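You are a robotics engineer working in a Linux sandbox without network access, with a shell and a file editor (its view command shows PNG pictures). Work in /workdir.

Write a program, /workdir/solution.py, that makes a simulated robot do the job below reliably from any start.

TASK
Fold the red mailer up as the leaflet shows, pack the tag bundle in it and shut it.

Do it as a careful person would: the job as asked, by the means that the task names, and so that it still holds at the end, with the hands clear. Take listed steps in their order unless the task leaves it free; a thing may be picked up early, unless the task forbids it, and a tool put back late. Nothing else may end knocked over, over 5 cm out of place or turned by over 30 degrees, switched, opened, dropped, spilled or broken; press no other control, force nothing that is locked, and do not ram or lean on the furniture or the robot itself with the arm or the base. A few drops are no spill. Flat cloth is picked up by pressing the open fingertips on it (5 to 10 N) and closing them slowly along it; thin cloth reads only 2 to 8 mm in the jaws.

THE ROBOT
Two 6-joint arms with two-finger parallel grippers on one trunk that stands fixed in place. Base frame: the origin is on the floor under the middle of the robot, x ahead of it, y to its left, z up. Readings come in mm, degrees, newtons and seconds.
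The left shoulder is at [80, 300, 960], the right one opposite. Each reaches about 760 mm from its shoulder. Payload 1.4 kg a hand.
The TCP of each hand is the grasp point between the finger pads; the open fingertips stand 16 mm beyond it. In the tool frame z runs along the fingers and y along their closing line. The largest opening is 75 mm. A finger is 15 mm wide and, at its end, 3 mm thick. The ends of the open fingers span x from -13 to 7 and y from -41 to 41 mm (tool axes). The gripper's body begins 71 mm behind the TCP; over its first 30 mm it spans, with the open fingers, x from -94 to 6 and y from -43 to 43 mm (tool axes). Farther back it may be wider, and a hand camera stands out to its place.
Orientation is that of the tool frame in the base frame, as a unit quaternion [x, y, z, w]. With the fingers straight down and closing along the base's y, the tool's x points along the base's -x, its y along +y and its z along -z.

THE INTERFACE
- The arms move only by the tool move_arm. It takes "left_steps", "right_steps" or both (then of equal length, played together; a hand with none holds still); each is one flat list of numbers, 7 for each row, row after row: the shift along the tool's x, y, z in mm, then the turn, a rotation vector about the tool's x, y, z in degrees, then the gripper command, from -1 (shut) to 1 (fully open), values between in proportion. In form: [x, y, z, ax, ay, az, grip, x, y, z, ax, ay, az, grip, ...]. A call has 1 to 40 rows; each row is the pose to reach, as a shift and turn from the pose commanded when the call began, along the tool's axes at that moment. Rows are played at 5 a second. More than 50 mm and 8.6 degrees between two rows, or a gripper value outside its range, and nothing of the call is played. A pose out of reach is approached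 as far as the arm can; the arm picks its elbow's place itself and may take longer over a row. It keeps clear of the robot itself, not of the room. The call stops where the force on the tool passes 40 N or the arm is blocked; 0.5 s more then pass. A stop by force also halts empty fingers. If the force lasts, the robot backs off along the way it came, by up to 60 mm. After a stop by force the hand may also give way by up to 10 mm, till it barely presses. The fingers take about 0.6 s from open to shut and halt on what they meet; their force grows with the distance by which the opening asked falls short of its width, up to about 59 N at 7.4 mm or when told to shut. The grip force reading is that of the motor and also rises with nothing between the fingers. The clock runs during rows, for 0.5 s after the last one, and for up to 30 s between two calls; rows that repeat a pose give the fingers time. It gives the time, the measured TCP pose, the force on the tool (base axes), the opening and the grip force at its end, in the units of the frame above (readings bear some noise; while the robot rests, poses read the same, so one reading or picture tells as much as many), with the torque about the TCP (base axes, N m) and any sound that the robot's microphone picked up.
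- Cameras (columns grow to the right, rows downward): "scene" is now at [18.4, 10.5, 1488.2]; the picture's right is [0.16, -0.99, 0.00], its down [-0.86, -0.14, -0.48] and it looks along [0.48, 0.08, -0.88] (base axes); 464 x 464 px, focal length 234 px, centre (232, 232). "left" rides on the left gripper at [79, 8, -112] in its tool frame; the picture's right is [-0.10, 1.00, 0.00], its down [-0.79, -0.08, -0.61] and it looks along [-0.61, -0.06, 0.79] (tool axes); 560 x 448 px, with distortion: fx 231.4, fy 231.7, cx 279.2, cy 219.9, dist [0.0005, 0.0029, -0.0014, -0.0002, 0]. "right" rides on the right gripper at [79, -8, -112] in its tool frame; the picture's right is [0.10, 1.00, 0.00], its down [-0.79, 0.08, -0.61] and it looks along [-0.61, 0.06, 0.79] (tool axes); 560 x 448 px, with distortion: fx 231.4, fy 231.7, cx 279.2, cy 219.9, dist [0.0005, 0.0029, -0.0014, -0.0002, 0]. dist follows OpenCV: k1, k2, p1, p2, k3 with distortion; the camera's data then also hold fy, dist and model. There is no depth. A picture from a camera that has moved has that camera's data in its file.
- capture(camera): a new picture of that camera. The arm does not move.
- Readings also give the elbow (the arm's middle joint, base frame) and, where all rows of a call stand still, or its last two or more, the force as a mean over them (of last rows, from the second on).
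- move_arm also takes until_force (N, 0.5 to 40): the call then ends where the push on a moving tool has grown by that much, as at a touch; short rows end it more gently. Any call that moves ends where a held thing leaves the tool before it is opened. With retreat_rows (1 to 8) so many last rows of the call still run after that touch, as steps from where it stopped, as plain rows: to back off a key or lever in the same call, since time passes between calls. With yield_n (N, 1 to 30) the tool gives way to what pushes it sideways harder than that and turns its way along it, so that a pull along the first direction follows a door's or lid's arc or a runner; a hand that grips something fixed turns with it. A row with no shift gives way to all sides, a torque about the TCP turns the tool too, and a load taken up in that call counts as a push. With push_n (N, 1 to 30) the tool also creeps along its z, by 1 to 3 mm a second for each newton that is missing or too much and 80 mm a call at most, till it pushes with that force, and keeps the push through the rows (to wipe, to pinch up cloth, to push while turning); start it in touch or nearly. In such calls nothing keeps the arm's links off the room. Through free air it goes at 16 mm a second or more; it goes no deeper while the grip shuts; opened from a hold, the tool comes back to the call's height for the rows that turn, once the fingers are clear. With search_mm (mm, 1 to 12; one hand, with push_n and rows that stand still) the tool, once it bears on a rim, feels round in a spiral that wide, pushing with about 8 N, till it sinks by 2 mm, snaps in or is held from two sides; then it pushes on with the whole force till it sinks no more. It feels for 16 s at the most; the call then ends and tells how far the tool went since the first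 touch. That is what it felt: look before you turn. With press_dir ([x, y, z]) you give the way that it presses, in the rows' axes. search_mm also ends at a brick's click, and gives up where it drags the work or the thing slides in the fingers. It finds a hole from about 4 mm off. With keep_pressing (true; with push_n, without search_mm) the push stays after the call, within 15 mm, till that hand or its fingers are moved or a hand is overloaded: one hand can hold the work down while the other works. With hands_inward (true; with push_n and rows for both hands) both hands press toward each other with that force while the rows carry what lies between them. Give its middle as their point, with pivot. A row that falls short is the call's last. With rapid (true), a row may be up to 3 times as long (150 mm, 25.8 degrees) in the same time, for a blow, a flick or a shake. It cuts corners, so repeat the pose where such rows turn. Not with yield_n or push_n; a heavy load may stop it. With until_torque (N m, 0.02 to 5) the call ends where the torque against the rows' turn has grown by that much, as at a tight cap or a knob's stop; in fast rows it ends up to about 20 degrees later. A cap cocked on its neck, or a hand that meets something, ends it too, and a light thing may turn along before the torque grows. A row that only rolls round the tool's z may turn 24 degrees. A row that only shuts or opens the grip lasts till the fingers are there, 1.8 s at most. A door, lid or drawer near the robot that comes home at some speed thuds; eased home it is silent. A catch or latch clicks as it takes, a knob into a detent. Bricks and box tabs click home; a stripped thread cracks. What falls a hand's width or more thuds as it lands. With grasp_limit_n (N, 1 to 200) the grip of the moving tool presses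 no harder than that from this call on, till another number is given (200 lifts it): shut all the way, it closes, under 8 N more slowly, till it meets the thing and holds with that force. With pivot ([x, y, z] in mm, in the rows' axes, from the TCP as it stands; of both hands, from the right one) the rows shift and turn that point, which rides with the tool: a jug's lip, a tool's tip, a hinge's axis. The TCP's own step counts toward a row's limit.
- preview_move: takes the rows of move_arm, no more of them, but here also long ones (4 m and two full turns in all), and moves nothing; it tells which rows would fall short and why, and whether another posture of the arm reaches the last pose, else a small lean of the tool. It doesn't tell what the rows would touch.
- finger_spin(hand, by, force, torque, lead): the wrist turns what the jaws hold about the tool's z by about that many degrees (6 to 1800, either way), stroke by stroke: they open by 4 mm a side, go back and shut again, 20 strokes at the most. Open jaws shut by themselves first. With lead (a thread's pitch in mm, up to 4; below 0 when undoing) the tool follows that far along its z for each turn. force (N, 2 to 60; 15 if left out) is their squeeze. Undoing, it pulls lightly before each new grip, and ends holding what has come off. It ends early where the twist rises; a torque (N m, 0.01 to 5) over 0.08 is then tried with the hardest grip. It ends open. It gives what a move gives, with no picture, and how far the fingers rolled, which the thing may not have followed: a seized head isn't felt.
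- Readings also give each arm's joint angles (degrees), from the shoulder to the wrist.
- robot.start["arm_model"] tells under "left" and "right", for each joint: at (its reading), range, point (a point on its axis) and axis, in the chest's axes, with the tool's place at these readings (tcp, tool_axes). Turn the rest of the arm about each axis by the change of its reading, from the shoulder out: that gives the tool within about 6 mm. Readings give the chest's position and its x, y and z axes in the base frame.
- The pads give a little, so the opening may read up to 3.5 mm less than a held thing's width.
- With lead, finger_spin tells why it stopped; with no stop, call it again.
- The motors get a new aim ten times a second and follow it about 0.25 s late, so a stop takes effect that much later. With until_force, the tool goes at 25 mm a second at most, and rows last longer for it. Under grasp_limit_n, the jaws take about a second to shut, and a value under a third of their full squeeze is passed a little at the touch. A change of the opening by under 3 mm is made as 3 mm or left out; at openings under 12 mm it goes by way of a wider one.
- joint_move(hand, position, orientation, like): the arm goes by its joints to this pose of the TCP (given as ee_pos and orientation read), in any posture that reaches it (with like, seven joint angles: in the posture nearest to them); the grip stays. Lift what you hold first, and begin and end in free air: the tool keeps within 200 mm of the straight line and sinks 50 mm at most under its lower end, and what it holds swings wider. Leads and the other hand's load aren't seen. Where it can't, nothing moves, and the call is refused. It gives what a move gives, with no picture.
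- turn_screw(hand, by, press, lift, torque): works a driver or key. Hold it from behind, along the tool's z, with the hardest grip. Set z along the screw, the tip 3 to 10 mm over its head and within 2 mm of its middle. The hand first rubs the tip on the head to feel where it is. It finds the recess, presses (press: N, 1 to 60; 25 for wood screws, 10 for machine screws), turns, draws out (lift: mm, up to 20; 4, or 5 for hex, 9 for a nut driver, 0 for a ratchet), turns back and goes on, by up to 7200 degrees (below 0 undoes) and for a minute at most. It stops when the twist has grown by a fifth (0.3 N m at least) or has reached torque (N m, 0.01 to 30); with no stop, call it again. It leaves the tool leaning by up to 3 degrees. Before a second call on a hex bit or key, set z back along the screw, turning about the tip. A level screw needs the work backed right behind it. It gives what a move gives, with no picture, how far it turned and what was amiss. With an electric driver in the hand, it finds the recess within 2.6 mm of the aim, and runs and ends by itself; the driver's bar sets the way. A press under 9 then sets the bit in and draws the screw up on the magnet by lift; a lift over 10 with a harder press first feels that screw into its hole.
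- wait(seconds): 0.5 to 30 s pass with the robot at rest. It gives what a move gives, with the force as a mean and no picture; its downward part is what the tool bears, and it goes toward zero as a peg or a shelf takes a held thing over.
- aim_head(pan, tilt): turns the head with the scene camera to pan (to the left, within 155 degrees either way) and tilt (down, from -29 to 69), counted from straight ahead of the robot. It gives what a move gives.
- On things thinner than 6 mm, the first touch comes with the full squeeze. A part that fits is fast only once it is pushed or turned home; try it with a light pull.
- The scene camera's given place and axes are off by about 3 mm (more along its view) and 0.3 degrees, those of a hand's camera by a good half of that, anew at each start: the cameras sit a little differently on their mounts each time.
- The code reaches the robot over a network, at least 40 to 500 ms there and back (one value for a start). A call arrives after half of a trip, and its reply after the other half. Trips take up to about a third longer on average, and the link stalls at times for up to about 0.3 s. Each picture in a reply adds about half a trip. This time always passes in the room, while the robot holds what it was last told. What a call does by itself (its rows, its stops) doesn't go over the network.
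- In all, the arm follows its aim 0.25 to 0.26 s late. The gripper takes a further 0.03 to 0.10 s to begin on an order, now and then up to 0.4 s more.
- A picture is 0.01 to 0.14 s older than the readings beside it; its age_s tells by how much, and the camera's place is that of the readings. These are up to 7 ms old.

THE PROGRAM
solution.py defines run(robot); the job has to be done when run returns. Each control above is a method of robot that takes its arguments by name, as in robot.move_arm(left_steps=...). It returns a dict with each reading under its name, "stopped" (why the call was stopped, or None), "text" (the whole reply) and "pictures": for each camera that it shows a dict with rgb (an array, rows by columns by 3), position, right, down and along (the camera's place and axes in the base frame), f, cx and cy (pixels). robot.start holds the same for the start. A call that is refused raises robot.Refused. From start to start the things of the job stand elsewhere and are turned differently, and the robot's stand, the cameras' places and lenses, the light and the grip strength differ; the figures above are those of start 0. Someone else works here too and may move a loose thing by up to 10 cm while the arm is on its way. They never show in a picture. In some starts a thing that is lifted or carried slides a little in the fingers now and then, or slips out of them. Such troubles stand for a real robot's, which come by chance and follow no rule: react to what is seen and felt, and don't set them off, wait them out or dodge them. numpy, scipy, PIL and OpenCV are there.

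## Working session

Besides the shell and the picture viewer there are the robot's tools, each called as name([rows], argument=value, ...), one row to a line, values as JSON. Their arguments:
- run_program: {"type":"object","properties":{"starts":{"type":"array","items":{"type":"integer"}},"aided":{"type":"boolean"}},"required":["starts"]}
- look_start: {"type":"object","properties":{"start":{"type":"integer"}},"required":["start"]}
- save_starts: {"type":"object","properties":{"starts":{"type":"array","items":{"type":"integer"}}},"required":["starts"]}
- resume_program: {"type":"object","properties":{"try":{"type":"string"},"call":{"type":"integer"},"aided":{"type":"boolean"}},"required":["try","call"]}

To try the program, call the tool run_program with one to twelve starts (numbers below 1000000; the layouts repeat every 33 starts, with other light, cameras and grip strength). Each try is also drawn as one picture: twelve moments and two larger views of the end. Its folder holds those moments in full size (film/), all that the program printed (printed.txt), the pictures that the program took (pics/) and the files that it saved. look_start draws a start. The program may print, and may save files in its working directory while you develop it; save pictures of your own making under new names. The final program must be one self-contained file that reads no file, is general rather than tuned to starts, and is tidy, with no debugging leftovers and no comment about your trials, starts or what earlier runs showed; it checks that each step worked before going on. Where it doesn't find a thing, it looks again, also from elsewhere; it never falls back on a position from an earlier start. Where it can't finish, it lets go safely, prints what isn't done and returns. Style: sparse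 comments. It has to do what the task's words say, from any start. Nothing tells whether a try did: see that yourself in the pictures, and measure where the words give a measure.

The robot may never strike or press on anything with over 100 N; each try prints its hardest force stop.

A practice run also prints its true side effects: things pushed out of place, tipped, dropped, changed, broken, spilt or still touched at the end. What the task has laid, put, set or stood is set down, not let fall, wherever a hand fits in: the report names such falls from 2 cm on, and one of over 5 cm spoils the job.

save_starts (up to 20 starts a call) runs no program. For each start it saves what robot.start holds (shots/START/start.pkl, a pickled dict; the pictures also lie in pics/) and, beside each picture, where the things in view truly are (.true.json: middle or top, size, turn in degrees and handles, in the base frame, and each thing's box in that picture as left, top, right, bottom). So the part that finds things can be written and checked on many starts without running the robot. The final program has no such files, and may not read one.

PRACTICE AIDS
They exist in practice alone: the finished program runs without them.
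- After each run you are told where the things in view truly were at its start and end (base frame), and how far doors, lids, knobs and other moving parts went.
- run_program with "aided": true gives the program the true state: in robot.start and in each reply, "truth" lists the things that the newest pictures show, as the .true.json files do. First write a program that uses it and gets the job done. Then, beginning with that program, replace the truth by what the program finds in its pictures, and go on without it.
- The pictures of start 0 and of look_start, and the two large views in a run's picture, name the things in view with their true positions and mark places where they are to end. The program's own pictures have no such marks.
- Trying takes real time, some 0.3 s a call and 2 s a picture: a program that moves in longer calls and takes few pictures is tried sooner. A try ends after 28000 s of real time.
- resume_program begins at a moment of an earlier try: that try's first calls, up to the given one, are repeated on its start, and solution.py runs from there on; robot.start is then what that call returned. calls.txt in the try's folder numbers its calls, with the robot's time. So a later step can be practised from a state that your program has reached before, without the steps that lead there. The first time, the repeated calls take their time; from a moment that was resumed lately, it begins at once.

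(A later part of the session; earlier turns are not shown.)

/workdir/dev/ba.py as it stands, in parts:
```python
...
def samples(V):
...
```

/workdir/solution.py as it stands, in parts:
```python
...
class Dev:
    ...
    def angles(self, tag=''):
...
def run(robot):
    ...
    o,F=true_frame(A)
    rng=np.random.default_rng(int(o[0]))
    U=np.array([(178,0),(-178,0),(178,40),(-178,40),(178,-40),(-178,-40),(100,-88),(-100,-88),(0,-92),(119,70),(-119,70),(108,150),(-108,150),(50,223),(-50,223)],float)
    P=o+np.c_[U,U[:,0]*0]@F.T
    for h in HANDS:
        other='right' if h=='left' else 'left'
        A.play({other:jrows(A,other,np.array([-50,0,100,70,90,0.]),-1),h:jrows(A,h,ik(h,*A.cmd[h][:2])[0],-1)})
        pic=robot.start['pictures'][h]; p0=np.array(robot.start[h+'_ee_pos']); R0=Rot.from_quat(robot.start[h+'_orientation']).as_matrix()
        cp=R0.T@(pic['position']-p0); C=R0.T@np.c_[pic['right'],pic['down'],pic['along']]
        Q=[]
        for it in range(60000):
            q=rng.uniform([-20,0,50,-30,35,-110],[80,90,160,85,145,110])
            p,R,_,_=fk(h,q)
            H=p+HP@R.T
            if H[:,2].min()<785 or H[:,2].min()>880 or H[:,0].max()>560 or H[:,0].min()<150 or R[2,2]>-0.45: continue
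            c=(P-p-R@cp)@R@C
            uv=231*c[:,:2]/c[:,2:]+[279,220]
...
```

View /workdir/v/a.png

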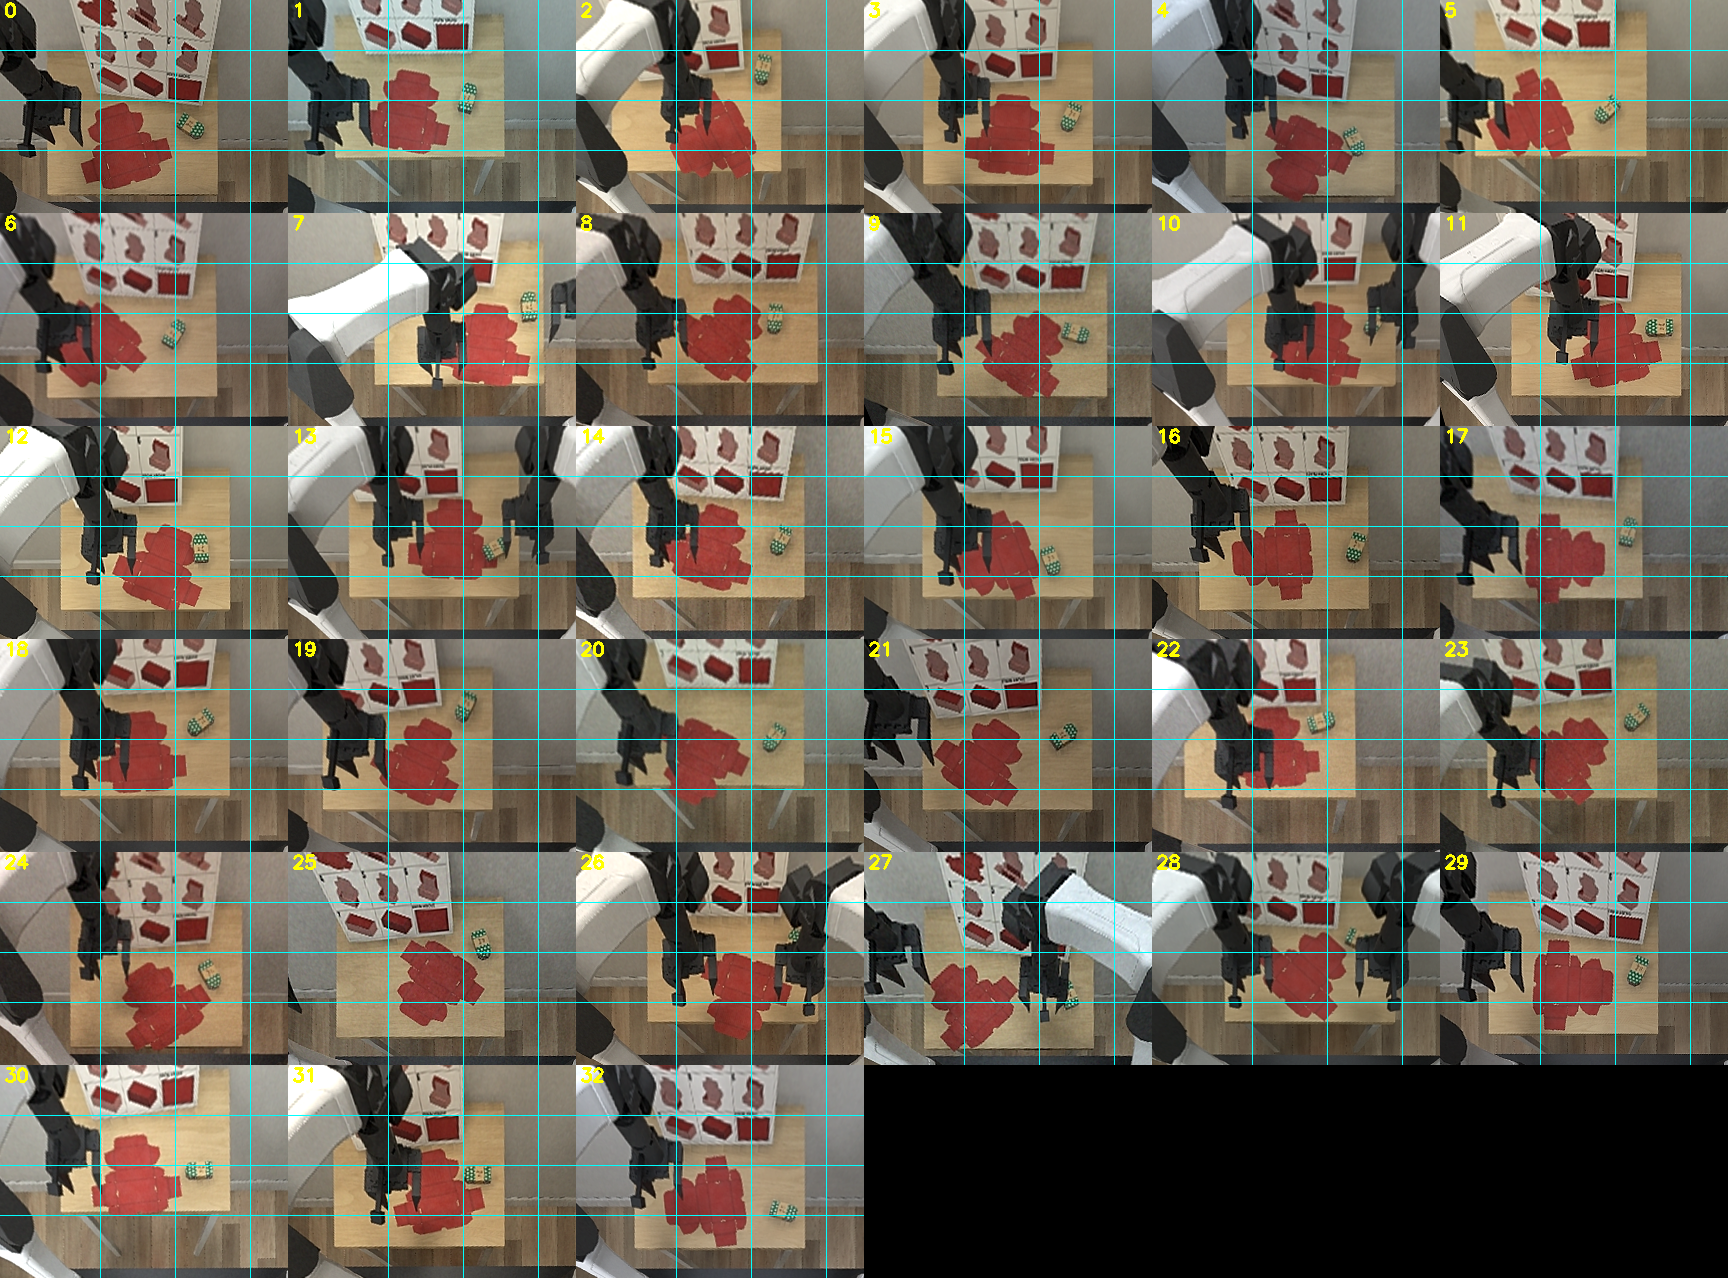

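```bash
cd /workdir
cat > dev/a_kin.py <<'E'
import cv2
import numpy as np
from scipy.ndimage import map_coordinates
from scipy.optimize import least_squares
from scipy.spatial.transform import Rotation

HANDS = ('left', 'right')
SIGN = {'left': 1.0, 'right': -1.0}
OTHER = {'left': 'right', 'right': 'left'}
TABLE = 740.0
UP = np.array([0.0, 0.0, 1.0])

# ---------------------------------------------------------------- arms

LIMITS = np.array([[-148, 173], [-88, 118], [2, 175], [-88, 88], [2, 178], [-118, 118]], float)
ZERO = np.array([0, 0, 13.77, -13.77, 90, 0])
UPPER, FORE, LINK = 264.0, 252.25, 74.0
WRIST = np.array([-44.0, 0.0, -166.3])
STIFF = np.array([340, 430, 300, 18, 18, 16.0])  # N m / rad
FLEX = 0.2  # share of a joint's give that its motor doesn't read
# joint offsets, shoulder shift and tilt, camera shift and turn
CAL_MEAN = np.array([0, 0.25, 0.1, 0, 0, 0, 0, 0, -1.5, 0.1, -0.85, 0, 0, 0, 0, 0, 0])
CAL_SD = np.array([0.5, 0.5, 0.5, 2.5, 2.5, 2.5, 12, 8, 3, 0.3, 0.4, 1.5, 1.5, 2, 0.2, 0.2, 0.2])


def vec(*a):
    return np.array(a, float)


def unit(v):
    v = np.asarray(v, float)
    return v / np.linalg.norm(v)


def cross(a, b):
    return np.array([a[1] * b[2] - a[2] * b[1], a[2] * b[0] - a[0] * b[2], a[0] * b[1] - a[1] * b[0]])


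def spin(degrees):
    return cv2.Rodrigues(np.radians(np.asarray(degrees, float)))[0]


def rotvec(R):
    return Rotation.from_matrix(R).as_rotvec(degrees=True)


def frame(z, x):
    z = unit(z)
    x = unit(np.asarray(x, float) - z * np.dot(x, z))
    return np.column_stack([x, cross(z, x), z])


def wrap(degrees):
    return (degrees + 180) % 360 - 180


def shoulder(hand):
    return vec(60, 300 * SIGN[hand], 960)


def ik(hand, p, R):
    """Joint angles of a TCP pose, and by how many degrees they stay inside their ranges."""
    s = SIGN[hand]
    w = p + R @ WRIST - shoulder(hand)
    a = np.arctan2(w[1], w[0])
    out, side = vec(np.cos(a), np.sin(a), 0), vec(-np.sin(a), np.cos(a), 0)
    z = R[:, 2]
    pitch = np.arctan2(z @ out, z[2]) % (2 * np.pi)
    r, h = np.hypot(w[0], w[1]) - 20 - LINK * np.sin(pitch), w[2] - LINK * np.cos(pitch)
    d = np.hypot(r, h)
    elbow = np.arccos(np.clip((d * d - UPPER ** 2 - FORE ** 2) / (2 * UPPER * FORE), -1, 1))
    lift = np.arctan2(r, h) - np.arctan2(FORE * np.sin(elbow), UPPER + FORE * np.cos(elbow))
    x0 = out * np.cos(pitch) - UP * np.sin(pitch)
    roll = np.arctan2(cross(x0, R[:, 0]) @ z, x0 @ R[:, 0])
    yaw = np.arcsin(np.clip(z @ side, -1, 1))
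    q = np.degrees([-s * a, lift, elbow, pitch - lift - elbow, s * yaw, -s * roll]) + ZERO
    return q, min((q - LIMITS[:, 0]).min(), (LIMITS[:, 1] - q).min(), (UPPER + FORE - d) / 2)


def fk(hand, q):
    """TCP pose at the joint angles q, with each joint's axis and a point on it."""
    s = SIGN[hand]
    q = np.radians(q - ZERO)
    a = -s * q[0]
    out, side = vec(np.cos(a), np.sin(a), 0), vec(-np.sin(a), np.cos(a), 0)
    way = [out * np.sin(t) + UP * np.cos(t) for t in np.cumsum(q[1:4])]
    points = np.cumsum([shoulder(hand), 20 * out, UPPER * way[0], FORE * way[1], LINK * way[2], 0 * UP], axis=0)
    x0 = cross(side, way[2])
    z = way[2] * np.cos(q[4]) + side * np.sin(s * q[4])
    x = x0 * np.cos(q[5]) - s * cross(z, x0) * np.sin(q[5])
    R = np.column_stack([x, cross(z, x), z])
    return points[5] - R @ WRIST, R, np.array([-s * UP, side, side, side, -s * x0, -s * z]), points


def levers(axes, points, at):
    """Joint torques (N m) for each newton at a point."""
    return np.cross(axes, at - points) / 1000


def sag(hand, q):
    p, R, axes, points = fk(hand, q)
    torque = np.zeros(6)
    for centre, mass, n in (((points[1] + points[2]) / 2, 1.4, 2), ((points[2] + points[3]) / 2, 1.0, 3),
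                            ((points[3] + points[4]) / 2, 0.45, 4), (points[4] + 20 * R[:, 2], 0.4, 5),
                            (p + R @ vec(-35, 0, -95), 0.6, 6)):
        torque[:n] -= 9.81 * mass * levers(axes[:n], points[:n], centre)[:, 2]
    return FLEX * np.degrees(torque / STIFF)


def true_pose(hand, cal, q):
    """Where the tool truly is, q being the read angles with their unread give added."""
    p, R = fk(hand, q + cal[:6])[:2]
    B = spin([cal[9], cal[10], 0])
    return shoulder(hand) + cal[6:9] + B @ (p - shoulder(hand)), B @ R
E
cat > dev/b_model.py <<'E'


# ---------------------------------------------------------------- the mailer
# Its frame: origin on the table under the middle of the bottom, u along the box, v toward the lid, z up.

CARD = 1.6
SIDE, TOP, INNER, END = 80.8, 127.8, 132.55, 178.0
WALL, RIM, LID, TUCK, TIP = 46.0, 92.7, 93.1, 182.7, 223.9
EAR, WING = 78.4, 72.4


def both_sides(half):
    return half + [(-u, v) for u, v in half[::-1] if u]


def build_panels():
    """name: (parent, point on the crease, its direction, outline when flat)."""
    notch = [(0, -82), (5.5, -83.4), (9.3, -87), (10.8, -RIM)]
    ear = [(EAR, 47.8), (116, 47.8), (120.1, 52), (120.1, 75.3), (95.2, 90.2), (EAR, 91.2)]
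    wing = [(WING, 95), (81.4, 96.7), (92.4, 104.8), (102.8, 118.1), (111.2, 132.9), (111.2, 164.2), (WING, 177.8)]
    tuck = [(68.3, TUCK), (68.3, 203.4), (66, 213), (57.6, 221.2), (48.5, TIP)]
    panels = {
        'bottom': (None, None, None, both_sides([(SIDE, -WALL), (SIDE, WALL)])),
        'front': ('bottom', (0, -WALL), (-1, 0), both_sides(notch + [(EAR, -RIM), (EAR, -WALL)])),
        'back': ('bottom', (0, WALL), (1, 0), both_sides([(EAR, WALL), (EAR, LID)])),
        'lid': ('back', (0, LID), (1, 0), both_sides([(WING, LID), (WING, TUCK)])),
        'tuck': ('lid', (0, TUCK), (1, 0), both_sides(tuck)),
    }
    for s in (-1, 1):
        for name, parent, u, outline in (
                ('outer', 'bottom', SIDE, [(SIDE, -46.4), (TOP, -46.4), (TOP, 46.4), (SIDE, 46.4)]),
                ('top', ('outer', s), TOP, [(TOP, -43.8), (INNER, -43.5), (INNER, 43.5), (TOP, 43.8)]),
                ('inner', ('top', s), INNER, [(INNER, -43.5), (END, -40.7), (END, 40.7), (INNER, 43.5)]),
                ('front ear', 'front', EAR, [(u, -v) for u, v in ear[::-1]]),
                ('back ear', 'back', EAR, ear),
                ('wing', 'lid', WING, wing)):
            panels[name, s] = (parent, (s * u, 0), (0, -s), [(s * u, v) for u, v in outline[::s]])
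    return panels


PANELS = build_panels()
CREASES = [name for name in PANELS if name != 'bottom']


class Mailer:
    """Where the mailer stands and how far each crease is folded."""

    def __init__(self, place, angles=None):
        self.place = np.array(place, float)  # x, y, turn of u
        self.angles = {**dict.fromkeys(CREASES, 0.0), **(angles or {})}
        self.R = spin([0, 0, self.place[2]])
        self.origin = vec(self.place[0], self.place[1], TABLE)
        self.poses = {'bottom': (self.R, self.origin)}

    def but(self, angles):
        return Mailer(self.place, {**self.angles, **angles})

    def pose(self, name):
        if name not in self.poses:
            parent, at, axis, _ = PANELS[name]
            R, t = self.pose(parent)
            Q, at = spin(vec(*axis, 0) * self.angles[name]), vec(*at, CARD / 2)
            self.poses[name] = R @ Q, t + R @ (at - Q @ at)
        return self.poses[name]

    def at(self, u, v, z=0.0, on='bottom'):
        R, t = self.pose(on)
        return t + R @ vec(u, v, z)

    def way(self, u, v, z=0.0, on='bottom'):
        return self.pose(on)[0] @ vec(u, v, z)

    def local(self, p, on='bottom'):
        R, t = self.pose(on)
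        return (p - t) @ R

    def corners(self, name):
        R, t = self.pose(name)
        return OUTLINES[name] @ R.T + t


OUTLINES = {name: np.array([(u, v, CARD / 2) for u, v in panel[3]]) for name, panel in PANELS.items()}
E
cat > dev/c_view.py <<'E'


# ---------------------------------------------------------------- pictures

class View:
    """A picture with the place of its camera."""

    def __init__(self, picture, position=None, axes=None):
        self.picture = picture
        self.rgb = picture['rgb'].astype(np.float32)
        u, _, vt = np.linalg.svd(np.column_stack([picture[k] for k in ('right', 'down', 'along')]))
        self.position = np.array(picture['position'], float) if position is None else position
        self.axes = u @ vt if axes is None else axes
        self.focal = vec(picture['f'], picture.get('fy', picture['f']))
        self.centre = vec(picture['cx'], picture['cy'])
        self.dist = picture.get('dist', np.zeros(5))

    def project(self, points, nudge=None):
        position, axes = self.nudged(nudge)
        c = (points - position) @ axes
        z = np.where(c[..., 2] > 15, c[..., 2], np.nan)
        x, y = c[..., 0] / z, c[..., 1] / z
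        k1, k2, p1, p2, k3 = self.dist
        r2 = np.minimum(x * x + y * y, 4)
        k = 1 + r2 * (k1 + r2 * (k2 + r2 * k3))
        xy = np.stack([x * k + 2 * p1 * x * y + p2 * (r2 + 2 * x * x), y * k + p1 * (r2 + 2 * y * y) + 2 * p2 * x * y], -1)
        return xy * self.focal + self.centre

    def nudged(self, nudge):
        if nudge is None:
            return self.position, self.axes
        return self.position + nudge[:3], spin(nudge[3:]) @ self.axes

    def inside(self, px, margin=4):
        h, w = self.rgb.shape[:2]
        return (px[..., 0] > margin) & (px[..., 0] < w - margin) & (px[..., 1] > margin) & (px[..., 1] < h - margin)


def sample(image, px):
    return map_coordinates(image, [px[..., 1], px[..., 0]], order=1, mode='nearest')


def edge_points(step=3.5):
    """Points along each panel's outline: panel, point, outward normal, and whether another panel joins there."""
    rows = []
    for k, (name, outline) in enumerate(OUTLINES.items()):
        for a, b in zip(outline, np.roll(outline, -1, axis=0)):
            length = np.linalg.norm(b - a)
            n = cross(b - a, UP) / length
            count = int(length / step)
            for t in (np.arange(count) + 0.5) / max(count, 1):
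                p = a + (b - a) * t
                if abs(p[0]) > END - 1 and abs(p[1]) < 12:
                    continue
                near = [max(cv2.pointPolygonTest(o[:, :2].astype(np.float32), tuple((p + n * d)[:2]), False)
                            for other, o in OUTLINES.items() if other != name) >= 0 for d in (0.5, 5)]
                rows.append([k, *p, *n, near[0], near[1]])
    rows = np.array(rows)
    return rows[:, 0].astype(int), rows[:, 1:4], rows[:, 4:7], rows[:, 7] > 0, rows[:, 8] > 0


EDGE_PANEL, EDGE_POINT, EDGE_NORMAL, EDGE_JOINED, EDGE_NEAR = edge_points()


def peak(score):
    """Place of each row's highest score, between samples."""
    i, k = np.arange(len(score)), score.argmax(1).clip(1, score.shape[1] - 2)
    a, b, c = score[i, k - 1], score[i, k], score[i, k + 1]
    return k + np.clip(0.5 * (a - c) / np.minimum(a - 2 * b + c, -1e-3), -1, 1), np.where(np.minimum(a, c) > 0, b, 0)


def outline_edges(view, mailer, nudge, reach):
    """Where the flat blank's outline shows in a picture: points, pixels found and normals there."""
    free = ~EDGE_JOINED & ~EDGE_NEAR
    P, N = EDGE_POINT[free] @ mailer.R.T + mailer.origin, EDGE_NORMAL[free] @ mailer.R.T
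    P[:, 2] += np.where(((view.nudged(nudge)[0] - P) * N).sum(1) > 0, -CARD / 2, CARD / 2)
    px = view.project(P, nudge)
    along = view.project(P + np.cross(UP, N), nudge) - px
    n = np.column_stack([along[:, 1], -along[:, 0]]) / np.linalg.norm(along, axis=1)[:, None]
    n *= np.sign((n * (view.project(P + N, nudge) - px)).sum(1))[:, None]
    ok = view.inside(px) & np.isfinite(n[:, 0])
    P, px, n = P[ok], px[ok], n[ok]
    s = np.arange(-reach - 4, reach + 4.1, 0.5)
    line = px[:, None] + s[:, None] * n[:, None]
    r, g = sample(view.rgb[..., 0], line), sample(cv2.GaussianBlur(view.rgb[..., 1], (0, 0), 0.5), line)
    red = r > 1.8 * g + 4
    k, strength = peak((g[:, 10:-6] - g[:, 6:-10]) * red[:, :-16] * ~red[:, 16:])
    good = strength > 12
    return P[good], (px + (0.5 * k - reach)[:, None] * n)[good], n[good]


def camera_from_blank(view, mailer, reaches=(24, 16, 9, 4, 2)):
    """The camera's true place as the flat blank shows it, or None."""
    nudge = np.zeros(6)
    for reach in reaches:
        P, found, n = outline_edges(view, mailer, nudge, reach)
        if len(P) < 60:
            return None
        fit = least_squares(lambda x: np.r_[((view.project(P, x) - found) * n).sum(1), x[:3] / 30, x[3:] / 10],
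                            nudge, loss='cauchy', f_scale=max(reach / 5, 0.5))
        nudge = fit.x
    spread = np.sqrt(np.diag(np.linalg.inv(fit.jac.T @ fit.jac)))
    if np.median(np.abs(fit.fun)) > 0.3 or spread[:3].max() > 4:
        return None
    return view.nudged(nudge)
E
cat > dev/d_arm.py <<'E'


# ---------------------------------------------------------------- moving

POINT = vec(0, 0, 16)  # the ends of the shut fingers, in the tool frame
SHUT, OPEN = 0.0, 75.0


class Aim:
    """A wanted place p of a point of the tool, with its orientation, opening and the force it is to push with."""

    def __init__(self, p, R, width=SHUT, push=(0, 0, 0), tip=POINT):
        self.p, self.R, self.width = np.array(p, float), R, width
        self.push, self.tip = np.array(push, float), np.array(tip, float)

    def but(self, **changes):
        return Aim(**{**vars(self), **changes})

    def shifted(self, by, **changes):
        return self.but(p=self.p + by, **changes)

    def about(self, tip):
        return self.but(p=self.p + self.R @ (tip - self.tip), tip=tip)

    def tcp(self):
        return self.p - self.R @ self.tip

    def toward(self, b, t):
        def mix(x, y):
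            return x + (y - x) * t
        return Aim(mix(self.p, b.p), self.R @ spin(rotvec(self.R.T @ b.R) * t), mix(self.width, b.width),
                   mix(self.push, b.push), mix(self.tip, b.tip))


class Arm:
    def __init__(self, hand, reading):
        self.hand, self.cal = hand, CAL_MEAN.copy()
        self.read(reading)
        self.sent = self.q.copy()
        self.aim = self.actual()

    def read(self, reading):
        R = Rotation.from_quat(reading[self.hand + '_orientation']).as_matrix()
        self.q = ik(self.hand, np.array(reading[self.hand + '_ee_pos'], float), R)[0]
        self.width = reading[self.hand + '_gripper_width']
        self.force = np.array(reading[self.hand + '_contact_force'], float)

    def bent(self):
        return self.q + sag(self.hand, self.q) + FLEX * (self.q - self.sent)

    def actual(self, tip=POINT):
        return Aim(*true_pose(self.hand, self.cal, self.bent()), self.width, tip=0 * UP).about(tip)

    def joints(self, aim):
        """The angles to command for an aim, and their margin."""
        B, base = spin([self.cal[9], self.cal[10], 0]), shoulder(self.hand)
        q, margin = ik(self.hand, base + B.T @ (aim.tcp() - base - self.cal[6:9]), B.T @ aim.R)
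        p, R, axes, points = fk(self.hand, q)
        give = (1 + FLEX) * np.degrees(levers(axes, points, p + R @ aim.tip) @ aim.push / STIFF)
        return q - self.cal[:6] - sag(self.hand, q) + give, margin

    def aim_at(self, q, width):
        return Aim(*true_pose(self.hand, self.cal, q + sag(self.hand, q)), width, tip=0 * UP).about(POINT)

    def pushing(self, tip=POINT):
        """The force that the tool pushes with, told from the joints' give."""
        p, R, axes, points = fk(self.hand, self.q)
        weight = 1 / vec(1.3, 1.5, 1.5, 0.1, 0.1, 0.1)
        A = levers(axes, points, p + R @ tip) * weight[:, None]
        return np.linalg.lstsq(A, np.radians(self.sent - self.q) * STIFF * weight, rcond=None)[0]


class Motion:
    def __init__(self, robot):
        self.robot = robot
        self.arms = {h: Arm(h, robot.start) for h in HANDS}
        self.heard = ''

    def line(self, hand, aims, speed=120, start=None):
        """Rows along straight lines through the aims."""
        arm = self.arms[hand]
        rows, a = [], start or arm.aim
        for b in aims:
            a = a.about(b.tip)
            (p0, R0), (p1, R1) = (fk(hand, arm.joints(x)[0])[:2] for x in (a, b))
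            far = max(np.linalg.norm(p1 - p0), np.linalg.norm(b.p - a.p))
            n = int(max(far / (speed / 5), np.linalg.norm(rotvec(R0.T @ R1)) / min(7, speed / 10),
                        abs(b.width - a.width) / 25) + 0.99) or 1
            rows += [a.toward(b, (i + 1) / n) for i in range(n)]
            a = b
        return rows

    def swing(self, hand, aim, start=None, pace=1.0):
        """Rows on which the joints turn evenly."""
        arm = self.arms[hand]
        start = start or arm.aim
        q0, q1 = arm.joints(start)[0], arm.joints(aim)[0]
        poses = [fk(hand, q0 + (q1 - q0) * t)[:2] for t in np.linspace(0, 1, 9)]
        steps = [max(np.linalg.norm(b[0] - a[0]) / 42, np.linalg.norm(rotvec(a[1].T @ b[1])) / 7.5)
                 for a, b in zip(poses, poses[1:])]
        n = int(max(8 * max(steps) / pace, abs(aim.width - start.width) / 25)) + 1
        return [arm.aim_at(q0 + (q1 - q0) * t, start.width + (aim.width - start.width) * t)
                for t in np.arange(1, n) / n] + [aim]

    def play(self, rows, **options):
        """Plays the rows of one hand or both; False where the robot stopped or fell short."""
        for first in range(0, max(map(len, rows.values())), 40):
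            last = min(first + 40, max(map(len, rows.values())))
            steps, ends = {}, {}
            for hand, aims in rows.items():
                arm = self.arms[hand]
                p0, R0 = fk(hand, arm.sent)[:2]
                steps[hand + '_steps'] = numbers = []
                for i in range(first, last):
                    aim = aims[min(i, len(aims) - 1)]
                    q = arm.joints(aim)[0]
                    p, R = fk(hand, q)[:2]
                    numbers += map(float, [*(R0.T @ (p - p0)), *rotvec(R0.T @ R), np.clip(aim.width / 37.5 - 1, -1, 1)])
                    ends[hand] = q, aim
            reply = self.robot.move_arm(**steps, **options)
            failed = self.take(reply, ends)
            if failed:
                return False
        return True

    def take(self, reply, ends):
        self.heard += reply['text']
        failed = bool(reply['stopped']) or 'out of reach' in reply['text']
        for hand, arm in self.arms.items():
            arm.read(reply)
            if hand in ends:
                arm.sent, arm.aim = ends[hand]
                if reply['stopped'] or hand + ' hand out of reach' in reply['text']:
                    arm.sent = arm.q.copy()
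                    arm.aim = arm.actual().but(width=arm.aim.width)
        return failed

    def go(self, hand, *aims, speed=120, **options):
        return self.play({hand: self.line(hand, aims, speed)}, **options)

    def look(self, camera):
        picture = self.robot.capture(camera=camera)['pictures'][camera]
        view = View(picture)
        if camera in HANDS:
            arm = self.arms[camera]
            p, R = fk(camera, arm.q)[:2]
            view.mount = arm.bent(), R.T @ (view.position - p), R.T @ view.axes
            view.position, view.axes = camera_pose(camera, arm.cal, view.mount)
        return view


def camera_pose(hand, cal, mount):
    q, offset, axes = mount
    p, R = true_pose(hand, cal, q)
    return p + R @ (offset + cal[11:14]), R @ spin(cal[14:17]) @ axes


def calibrate(hand, sights):
    """The arm's errors from views of the flat blank: (mount, camera position, camera axes) each."""
    def misfit(cal):
        rows = [(cal - CAL_MEAN) / CAL_SD]
        for mount, position, axes in sights:
            p, R = camera_pose(hand, cal, mount)
            rows += [(p - position) / 0.5, rotvec(R @ axes.T) / 0.1]
        return np.concatenate(rows)
    return least_squares(misfit, CAL_MEAN, loss='soft_l1', f_scale=3).x
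E
cat > dev/dbg.py <<'E'


import builtins, pickle, time
np.set_printoptions(precision=1, suppress=True, linewidth=200)
_out = open('out.txt', 'w')
def print(*a):
    builtins.print(*a, file=_out, flush=True)
TN = {'front wall':'front','back wall':'back','lid':'lid','tuck flap':'tuck'}
for _s,_n in ((-1,'left'),(1,'right')):
    for _a,_b in (('outer wall','outer'),('wall top','top'),('inner wall','inner'),('front ear','front ear'),('back ear','back ear'),('lid wing','wing')): TN[f'{_n} {_a}']=(_b,_s)
PIV={'front':(0,-46),'back':(0,46),'lid':(0,93.1),'tuck':(0,182.7)}
for _s in(-1,1): PIV.update({('outer',_s):(_s*80.8,0),('top',_s):(_s*127.8,0),('inner',_s):(_s*132.55,0),('front ear',_s):(_s*78.4,-70),('back ear',_s):(_s*78.4,70),('wing',_s):(_s*72.4,137.1)})
def short(n): return n if isinstance(n,str) else 'LR'[n[1]>0]+''.join(w[0] for w in n[0].split())
def fmt(ang): return ' '.join(f'{short(k)}={v:.0f}' for k,v in ang.items() if abs(v)>0.9)
class Spy:
    """wraps the robot: counts calls, keeps the truth"""
    def __init__(self, robot):
        self.robot=robot; self.start=robot.start; self.Refused=robot.Refused; self.n=0; self.ang={}; self.m=None; self.t=0; self.bundle=None; self.pics=[]; self.tilt=0; self.z=741
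        self.note(robot.start)
    def note(self,r):
        self.t=r.get('time',self.t); tr=r.get('truth') or []; self.truth=tr; self.seen={}; piv={}
        for t in tr:
            nm=t['name'].replace('red mailer ','')
            if nm in TN: self.seen[TN[nm]]=t['now']; piv[TN[nm]]=t['pivot']
            if nm=='tag bundle': self.bundle=t
        self.ang.update(self.seen)
        for t in tr:
            if t['name']=='red mailer':
                x0=np.array([*t['centre'][:2],t['yaw']]); self.tilt=t['tilt']; self.z=t['centre'][2]
                def f(x):
                    m=Mailer(x,self.ang); return np.concatenate([(x-x0)]+[(m.at(*PIV[k],0.8,on=k)-p)[:2] for k,p in piv.items() if PANELS[k][0]=='bottom' or PANELS[k][0] in piv])
                self.m=Mailer(least_squares(f,x0,loss='soft_l1').x,self.ang)
        if self.m is not None: self.m=self.m.but(self.ang)
    def __getattr__(self,name):
        def call(**kw):
            r=getattr(self.robot,name)(**kw); self.n+=1
            if name!='preview_move': self.note(r)
            extra=[l for l in r['text'].split('\n') if not l.startswith(('left_','right_','time','chest','head','left joints','right joints','taken','every row'))]
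            if extra and name!='capture': print('   !',self.n,extra)
            if name=='capture':
                self.last=r['pictures'][kw['camera']]
            return r
        return call
def show(M,h,tag='',m=None,tip=None):
    arm=M.arms[h]; m=m or M.robot.m; a=arm.actual(arm.aim.tip if tip is None else tip)
    print(f"{M.robot.n} {tag} {h[0]} at{m.local(a.p)} err{(a.p-arm.aim.p)@m.R} push{arm.pushing(a.tip)@m.R} F{-arm.force@m.R} w{arm.width}")
def snap(M,cam,name=None,tag='',all=False):
    v=M.look(cam); S=M.robot
    if name: pickle.dump((v.picture,dict(position=v.position,axes=v.axes,place=S.m.place,ang=dict(S.ang),seen=S.seen,cam=cam,arms={h:vars(M.arms[h].actual()) for h in HANDS})),open(f'{S.n:03d}{name}.pkl','wb'))
    print('    ',tag,S.m.place,f'tilt {S.tilt} z {S.z}' if S.tilt else '',fmt(S.ang if all else S.seen))
    return v
def save_state(M,**more):
    pickle.dump(dict(arms={h:(a.cal,a.sent,vars(a.aim)) for h,a in M.arms.items()},ang=M.robot.ang,place=M.robot.m.place,**more),open(f'state{M.robot.n}.pk','wb')); print('STATE',M.robot.n)
HP = np.array([[0,0,16],[7,45,-71],[7,-45,-71],[-94,45,-71],[-94,-45,-71],[105,25,-100],[105,-25,-100],[105,25,-140],[105,-25,-140],[-44,0,-200]], float)
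PARK=vec(-45,0,100,70,90,0)
def hop(M,h,aim,high=800):
    arm=M.arms[h]; q0,q1=arm.joints(arm.aim)[0],arm.joints(aim)[0]; lift=np.zeros(6)
    low=lambda q:(lambda p,R:(p+HP@R.T)[:,2].min())(*fk(h,q)[:2]); high=min(high,low(q0)-3,low(q1)-3)
    while min(low(a+(b-a)*t) for a,b in((q0,(q0+q1)/2+lift),((q0+q1)/2+lift,q1)) for t in np.linspace(0,1,9))<high and lift[1]>-30: lift[1]-=3
    if lift[1]<0:
        mid=arm.aim_at((q0+q1)/2+lift,aim.width); return M.play({h:M.swing(h,mid)+M.swing(h,aim,mid)})
    return M.play({h:M.swing(h,aim)})
def dev_calibrate(M,m,n=6):
    rng=np.random.default_rng(1)
    U=np.array([(178,0),(-178,0),(178,40),(-178,40),(178,-40),(-178,-40),(100,-88),(-100,-88),(0,-92),(119,70),(-119,70),(108,150),(-108,150),(50,223),(-50,223)],float)
    P=np.array([m.at(*u) for u in U])
    M.play({h:M.swing(h,M.arms[h].aim_at(PARK,0)) for h in HANDS})
    for h in HANDS:
        arm=M.arms[h]; v=View(M.robot.start['pictures'][h]); p0=np.array(M.robot.start[h+'_ee_pos']); R0=Rotation.from_quat(M.robot.start[h+'_orientation']).as_matrix()
        cp=R0.T@(v.position-p0); C=R0.T@v.axes; Q=[]
        for it in range(60000):
            q=rng.uniform([-20,0,50,-30,35,-110],[80,90,160,85,145,110]); p,R,_,_=fk(h,q); H=p+HP@R.T
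            if H[:,2].min()<795 or H[:,2].min()>880 or H[:,0].max()>560 or H[:,0].min()<150 or R[2,2]>-0.45: continue
            c=(P-p-R@cp)@R@C; uv=231*c[:,:2]/c[:,2:]+[279,220]
            vis=(c[:,2]>0)&(uv[:,0]>10)&(uv[:,0]<550)&(uv[:,1]>10)&(uv[:,1]<400)&~((abs(uv[:,0]-290)<130)&(uv[:,1]>260))&(c[:,2]<330)
            if vis.sum()>=11: Q.append(q)
            if len(Q)>=30: break
        Q=np.array(Q); pick=[Q[np.abs(Q[:,5]).argmin()]]
        while len(pick)<n: pick.append(Q[np.min([np.linalg.norm((Q-p)*[2,1,1,1,1,0.6],axis=1) for p in pick],0).argmax()])
        sights=[]
        for q in sorted(pick,key=lambda q:q[5]):
            hop(M,h,arm.aim_at(q,0)); v=M.look(h); c=camera_from_blank(v,m)
            if c is None: print('no fit'); continue
            sights.append((v.mount,*c)); arm.cal=calibrate(h,sights); arm.aim=arm.aim_at(arm.sent,0)
            print('  sight',h,c[0]-v.position,rotvec(c[1]@v.axes.T))
        print(h,[round(float(x),2) for x in arm.cal]); hop(M,h,arm.aim_at(PARK,0))
E
cat > mk.sh <<'E'
#!/bin/bash
cd /workdir; cat dev/[a-d]_*.py dev/dbg.py "$@" > solution.py; python3 -m py_compile solution.py
E
cat > dev/e4.py <<'E'
def run(robot):
    S=Spy(robot); M=Motion(S); M.look('scene'); m=S.m
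    dev_calibrate(M,m); save_state(M)
    # pictures of the left hand, by the right
    c=vec(380,60,880)
    for k,(x,w) in enumerate([((-1,0,0),0),((-1,0,0),75),((0,-1,0),0),((0,-1,0),75),((0,1,0),40)]):
        hop(M,'left',Aim(c,frame(-UP,x),w))
        if k==0: hop(M,'right',Aim(c+[0,-95,20],frame([0,0.8,-1],[0,-1,0]),75))
        if k==2: M.go('right',Aim(c+[0,-135,20],frame([0,0.8,-1],[0,-1,0]),75))
        if k==1: pass
        snap(M,'right','hand')
        if k==1: M.go('right',Aim(c+[0,-135,20],frame([0,0.8,-1],[0,-1,0]),75))
E
./mk.sh dev/e4.py
```

```text
(no output)
```

run_program(starts=[11], aided=true)

```text
start 11: the program ran to its end; ended at 84 s after 41 calls; force stops 0; side effects: none; picture: runs/011_start11/film.png
truly, at the start (base frame, mm): red mailer middle [410.0, -9.0, 741.0], turned -77.0 degrees; tag bundle middle [531.0, -178.0, 751.0], turned 91.0 degrees; red mailer inside top [414.0, -8.0, 742.0], turned -77.0 degrees; red mailer left front ear middle [323.0, 72.0, 741.0], turned to -0.0 degrees (shut 90.0, open 0.0); red mailer left wall top middle [382.0, 118.0, 741.0], turned to -0.0 degrees (shut 90.0, open 0.0); red mailer left outer wall middle [388.0, 93.0, 741.0], turned to -0.0 degrees (shut 90.0, open 0.0); red mailer left inner wall middle [376.0, 143.0, 741.0], turned to 0.0 degrees (shut 90.0, open 0.0); red mailer front wall middle [343.0, -24.0, 741.0], turned to 0.0 degrees (shut 90.0, open 0.0); red mailer left back ear middle [455.0, 101.0, 741.0], turned to 0.0 degrees (shut 90.0, open 0.0); red mailer back wall middle [478.0, 6.0, 741.0], turned to -0.0 degrees (shut 90.0, open 0.0); red mailer left lid wing middle [527.0, 109.0, 741.0], turned to 0.0 degrees (shut 90.0, open 0.0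); red mailer right front ear middle [365.0, -119.0, 741.0], turned to -0.0 degrees (shut 90.0, open 0.0); red mailer lid middle [545.0, 21.0, 741.0], turned to -0.0 degrees (shut 90.0, open 0.0); red mailer right outer wall middle [433.0, -111.0, 741.0], turned to -0.0 degrees (shut 90.0, open 0.0); red mailer right back ear middle [498.0, -90.0, 741.0], turned to 0.0 degrees (shut 90.0, open 0.0); red mailer right wall top middle [439.0, -136.0, 741.0], turned to -0.0 degrees (shut 90.0, open 0.0)
truly, at the end (base frame, mm): red mailer middle [410.0, -9.0, 741.0], turned -77.0 degrees; tag bundle middle [531.0, -178.0, 751.0], turned 91.0 degrees; red mailer inside top [414.0, -8.0, 742.0], turned -77.0 degrees; red mailer left outer wall middle [388.0, 93.0, 741.0], turned to -0.0 degrees (shut 90.0, open 0.0); red mailer left wall top middle [382.0, 118.0, 741.0], turned to -0.0 degrees (shut 90.0, open 0.0); red mailer left front ear middle [323.0, 72.0, 741.0], turned to -0.0 degrees (shut 90.0, open 0.0); red mailer right front ear middle [365.0, -119.0, 741.0], turned to -0.0 degrees (shut 90.0, open 0.0); red mailer left inner wall middle [376.0, 143.0, 741.0], turned to 0.0 degrees (shut 90.0, open 0.0); red mailer left back ear middle [455.0, 101.0, 741.0], turned to 0.0 degrees (shut 90.0, open 0.0); red mailer right outer wall middle [433.0, -111.0, 741.0], turned to -0.0 degrees (shut 90.0, open 0.0); red mailer front wall middle [343.0, -24.0, 741.0], turned to 0.0 degrees (shut 90.0, open 0.0); red mailer right wall top middle [439.0, -136.0, 741.0], turned to -0.0 degrees (shut 90.0, open 0.0); red mailer back wall middle [478.0, 6.0, 741.0], turned to -0.0 degrees (shut 90.0, open 0.0); red mailer right inner wall middle [444.0, -161.0, 741.0],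 turned to 0.0 degrees (shut 90.0, open 0.0); red mailer right back ear middle [498.0, -90.0, 741.0], turned to 0.0 degrees (shut 90.0, open 0.0); red mailer left lid wing middle [527.0, 109.0, 741.0], turned to 0.0 degrees (shut 90.0, open 0.0)
truly, parts that move: red mailer left front ear turns from 90 (shut) to 0 (open) degrees: -0 at the start, -0 to -0 on the way, -0 at the end; red mailer left wall top turns from 90 (shut) to 0 (open) degrees: -0 at the start, -0 to -0 on the way, -0 at the end; red mailer left outer wall turns from 90 (shut) to 0 (open) degrees: -0 at the start, -0 to -0 on the way, -0 at the end; red mailer left inner wall turns from 90 (shut) to 0 (open) degrees: 0 at the start, 0 to 0 on the way, 0 at the end; red mailer front wall turns from 90 (shut) to 0 (open) degrees: 0 at the start, 0 to 0 on the way, 0 at the end; red mailer left back ear turns from 90 (shut) to 0 (open) degrees: 0 at the start, 0 to 0 on the way, 0 at the end; red mailer back wall turns from 90 (shut) to 0 (open) degrees: -0 at the start, -0 to -0 on the way, -0 at the end; red mailer left lid wing turns from 90 (shut) to 0 (open) degrees: 0 at the start, 0 to 0 on the way, 0 at the end
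```

```bash
cd /workdir; cat $(ls -d runs/* | tail -1)/out.txt | cut -c1-200; python3 sheet.py last '*hand'
```

```text
  sight left [ 9.6 -7.1  0.9] [ 3.5  0.5 -1.1]
  sight left [ 1.7 -0.7  0.7] [ 0.1  0.1 -0.1]
  sight left [-1.3 -0.7 -0.3] [ 0.4 -0.1 -0.1]
  sight left [ 0.2  2.5 -0.2] [-0.2  0.1  0.1]
  sight left [ 0.4  1.1 -0.3] [-0.   0.2  0.1]
  sight left [ 0.8  0.9 -0. ] [ 0.2  0.1 -0.1]
left [0.01, 0.0, 0.63, 1.91, 1.13, -1.98, 10.68, -5.13, -0.49, 0.08, -0.64, -0.08, 0.96, 0.04, -0.12, -0.04, -0.02]
  sight right [-0.6  0.2  0.1] [ 1.  -0.1 -1. ]
  sight right [ 2.1 -2.   1.4] [ 0. -0.  0.]
  sight right [ 1.   0.3 -1.8] [ 0.3 -0.9  0. ]
  sight right [-1.7 -0.4  0.1] [ 0.3  0.3 -0.1]
  sight right [-0.2 -0.   0.1] [ 0.1 -0.  -0.1]
  sight right [ 0.1 -0.1  0.5] [-0.1  0.3  0.1]
right [0.09, 0.46, -0.35, -0.56, -0.05, 0.99, -2.58, -1.35, -0.77, 0.11, -0.73, 1.58, -1.59, 1.64, -0.21, -0.2, 0.06]
STATE 28
      [410.2  -8.9 -77.4]  
      [410.2  -8.9 -77.4]  
   ! 35 ['left hand out of reach, approached as far as the arm can: row 12 (row 12: joint 6 at its end (1 is at the shoulder); short by 2.0 mm and 6.0 degrees)']
      [410.2  -8.9 -77.4]  
   ! 38 ['left hand out of reach, approached as far as the arm can: row 3 (row 3: joint 6 at its end (1 is at the shoulder); short by 2.0 mm and 4.0 degrees)']
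      [410.2  -8.9 -77.4]  
      [410.2  -8.9 -77.4]  
```

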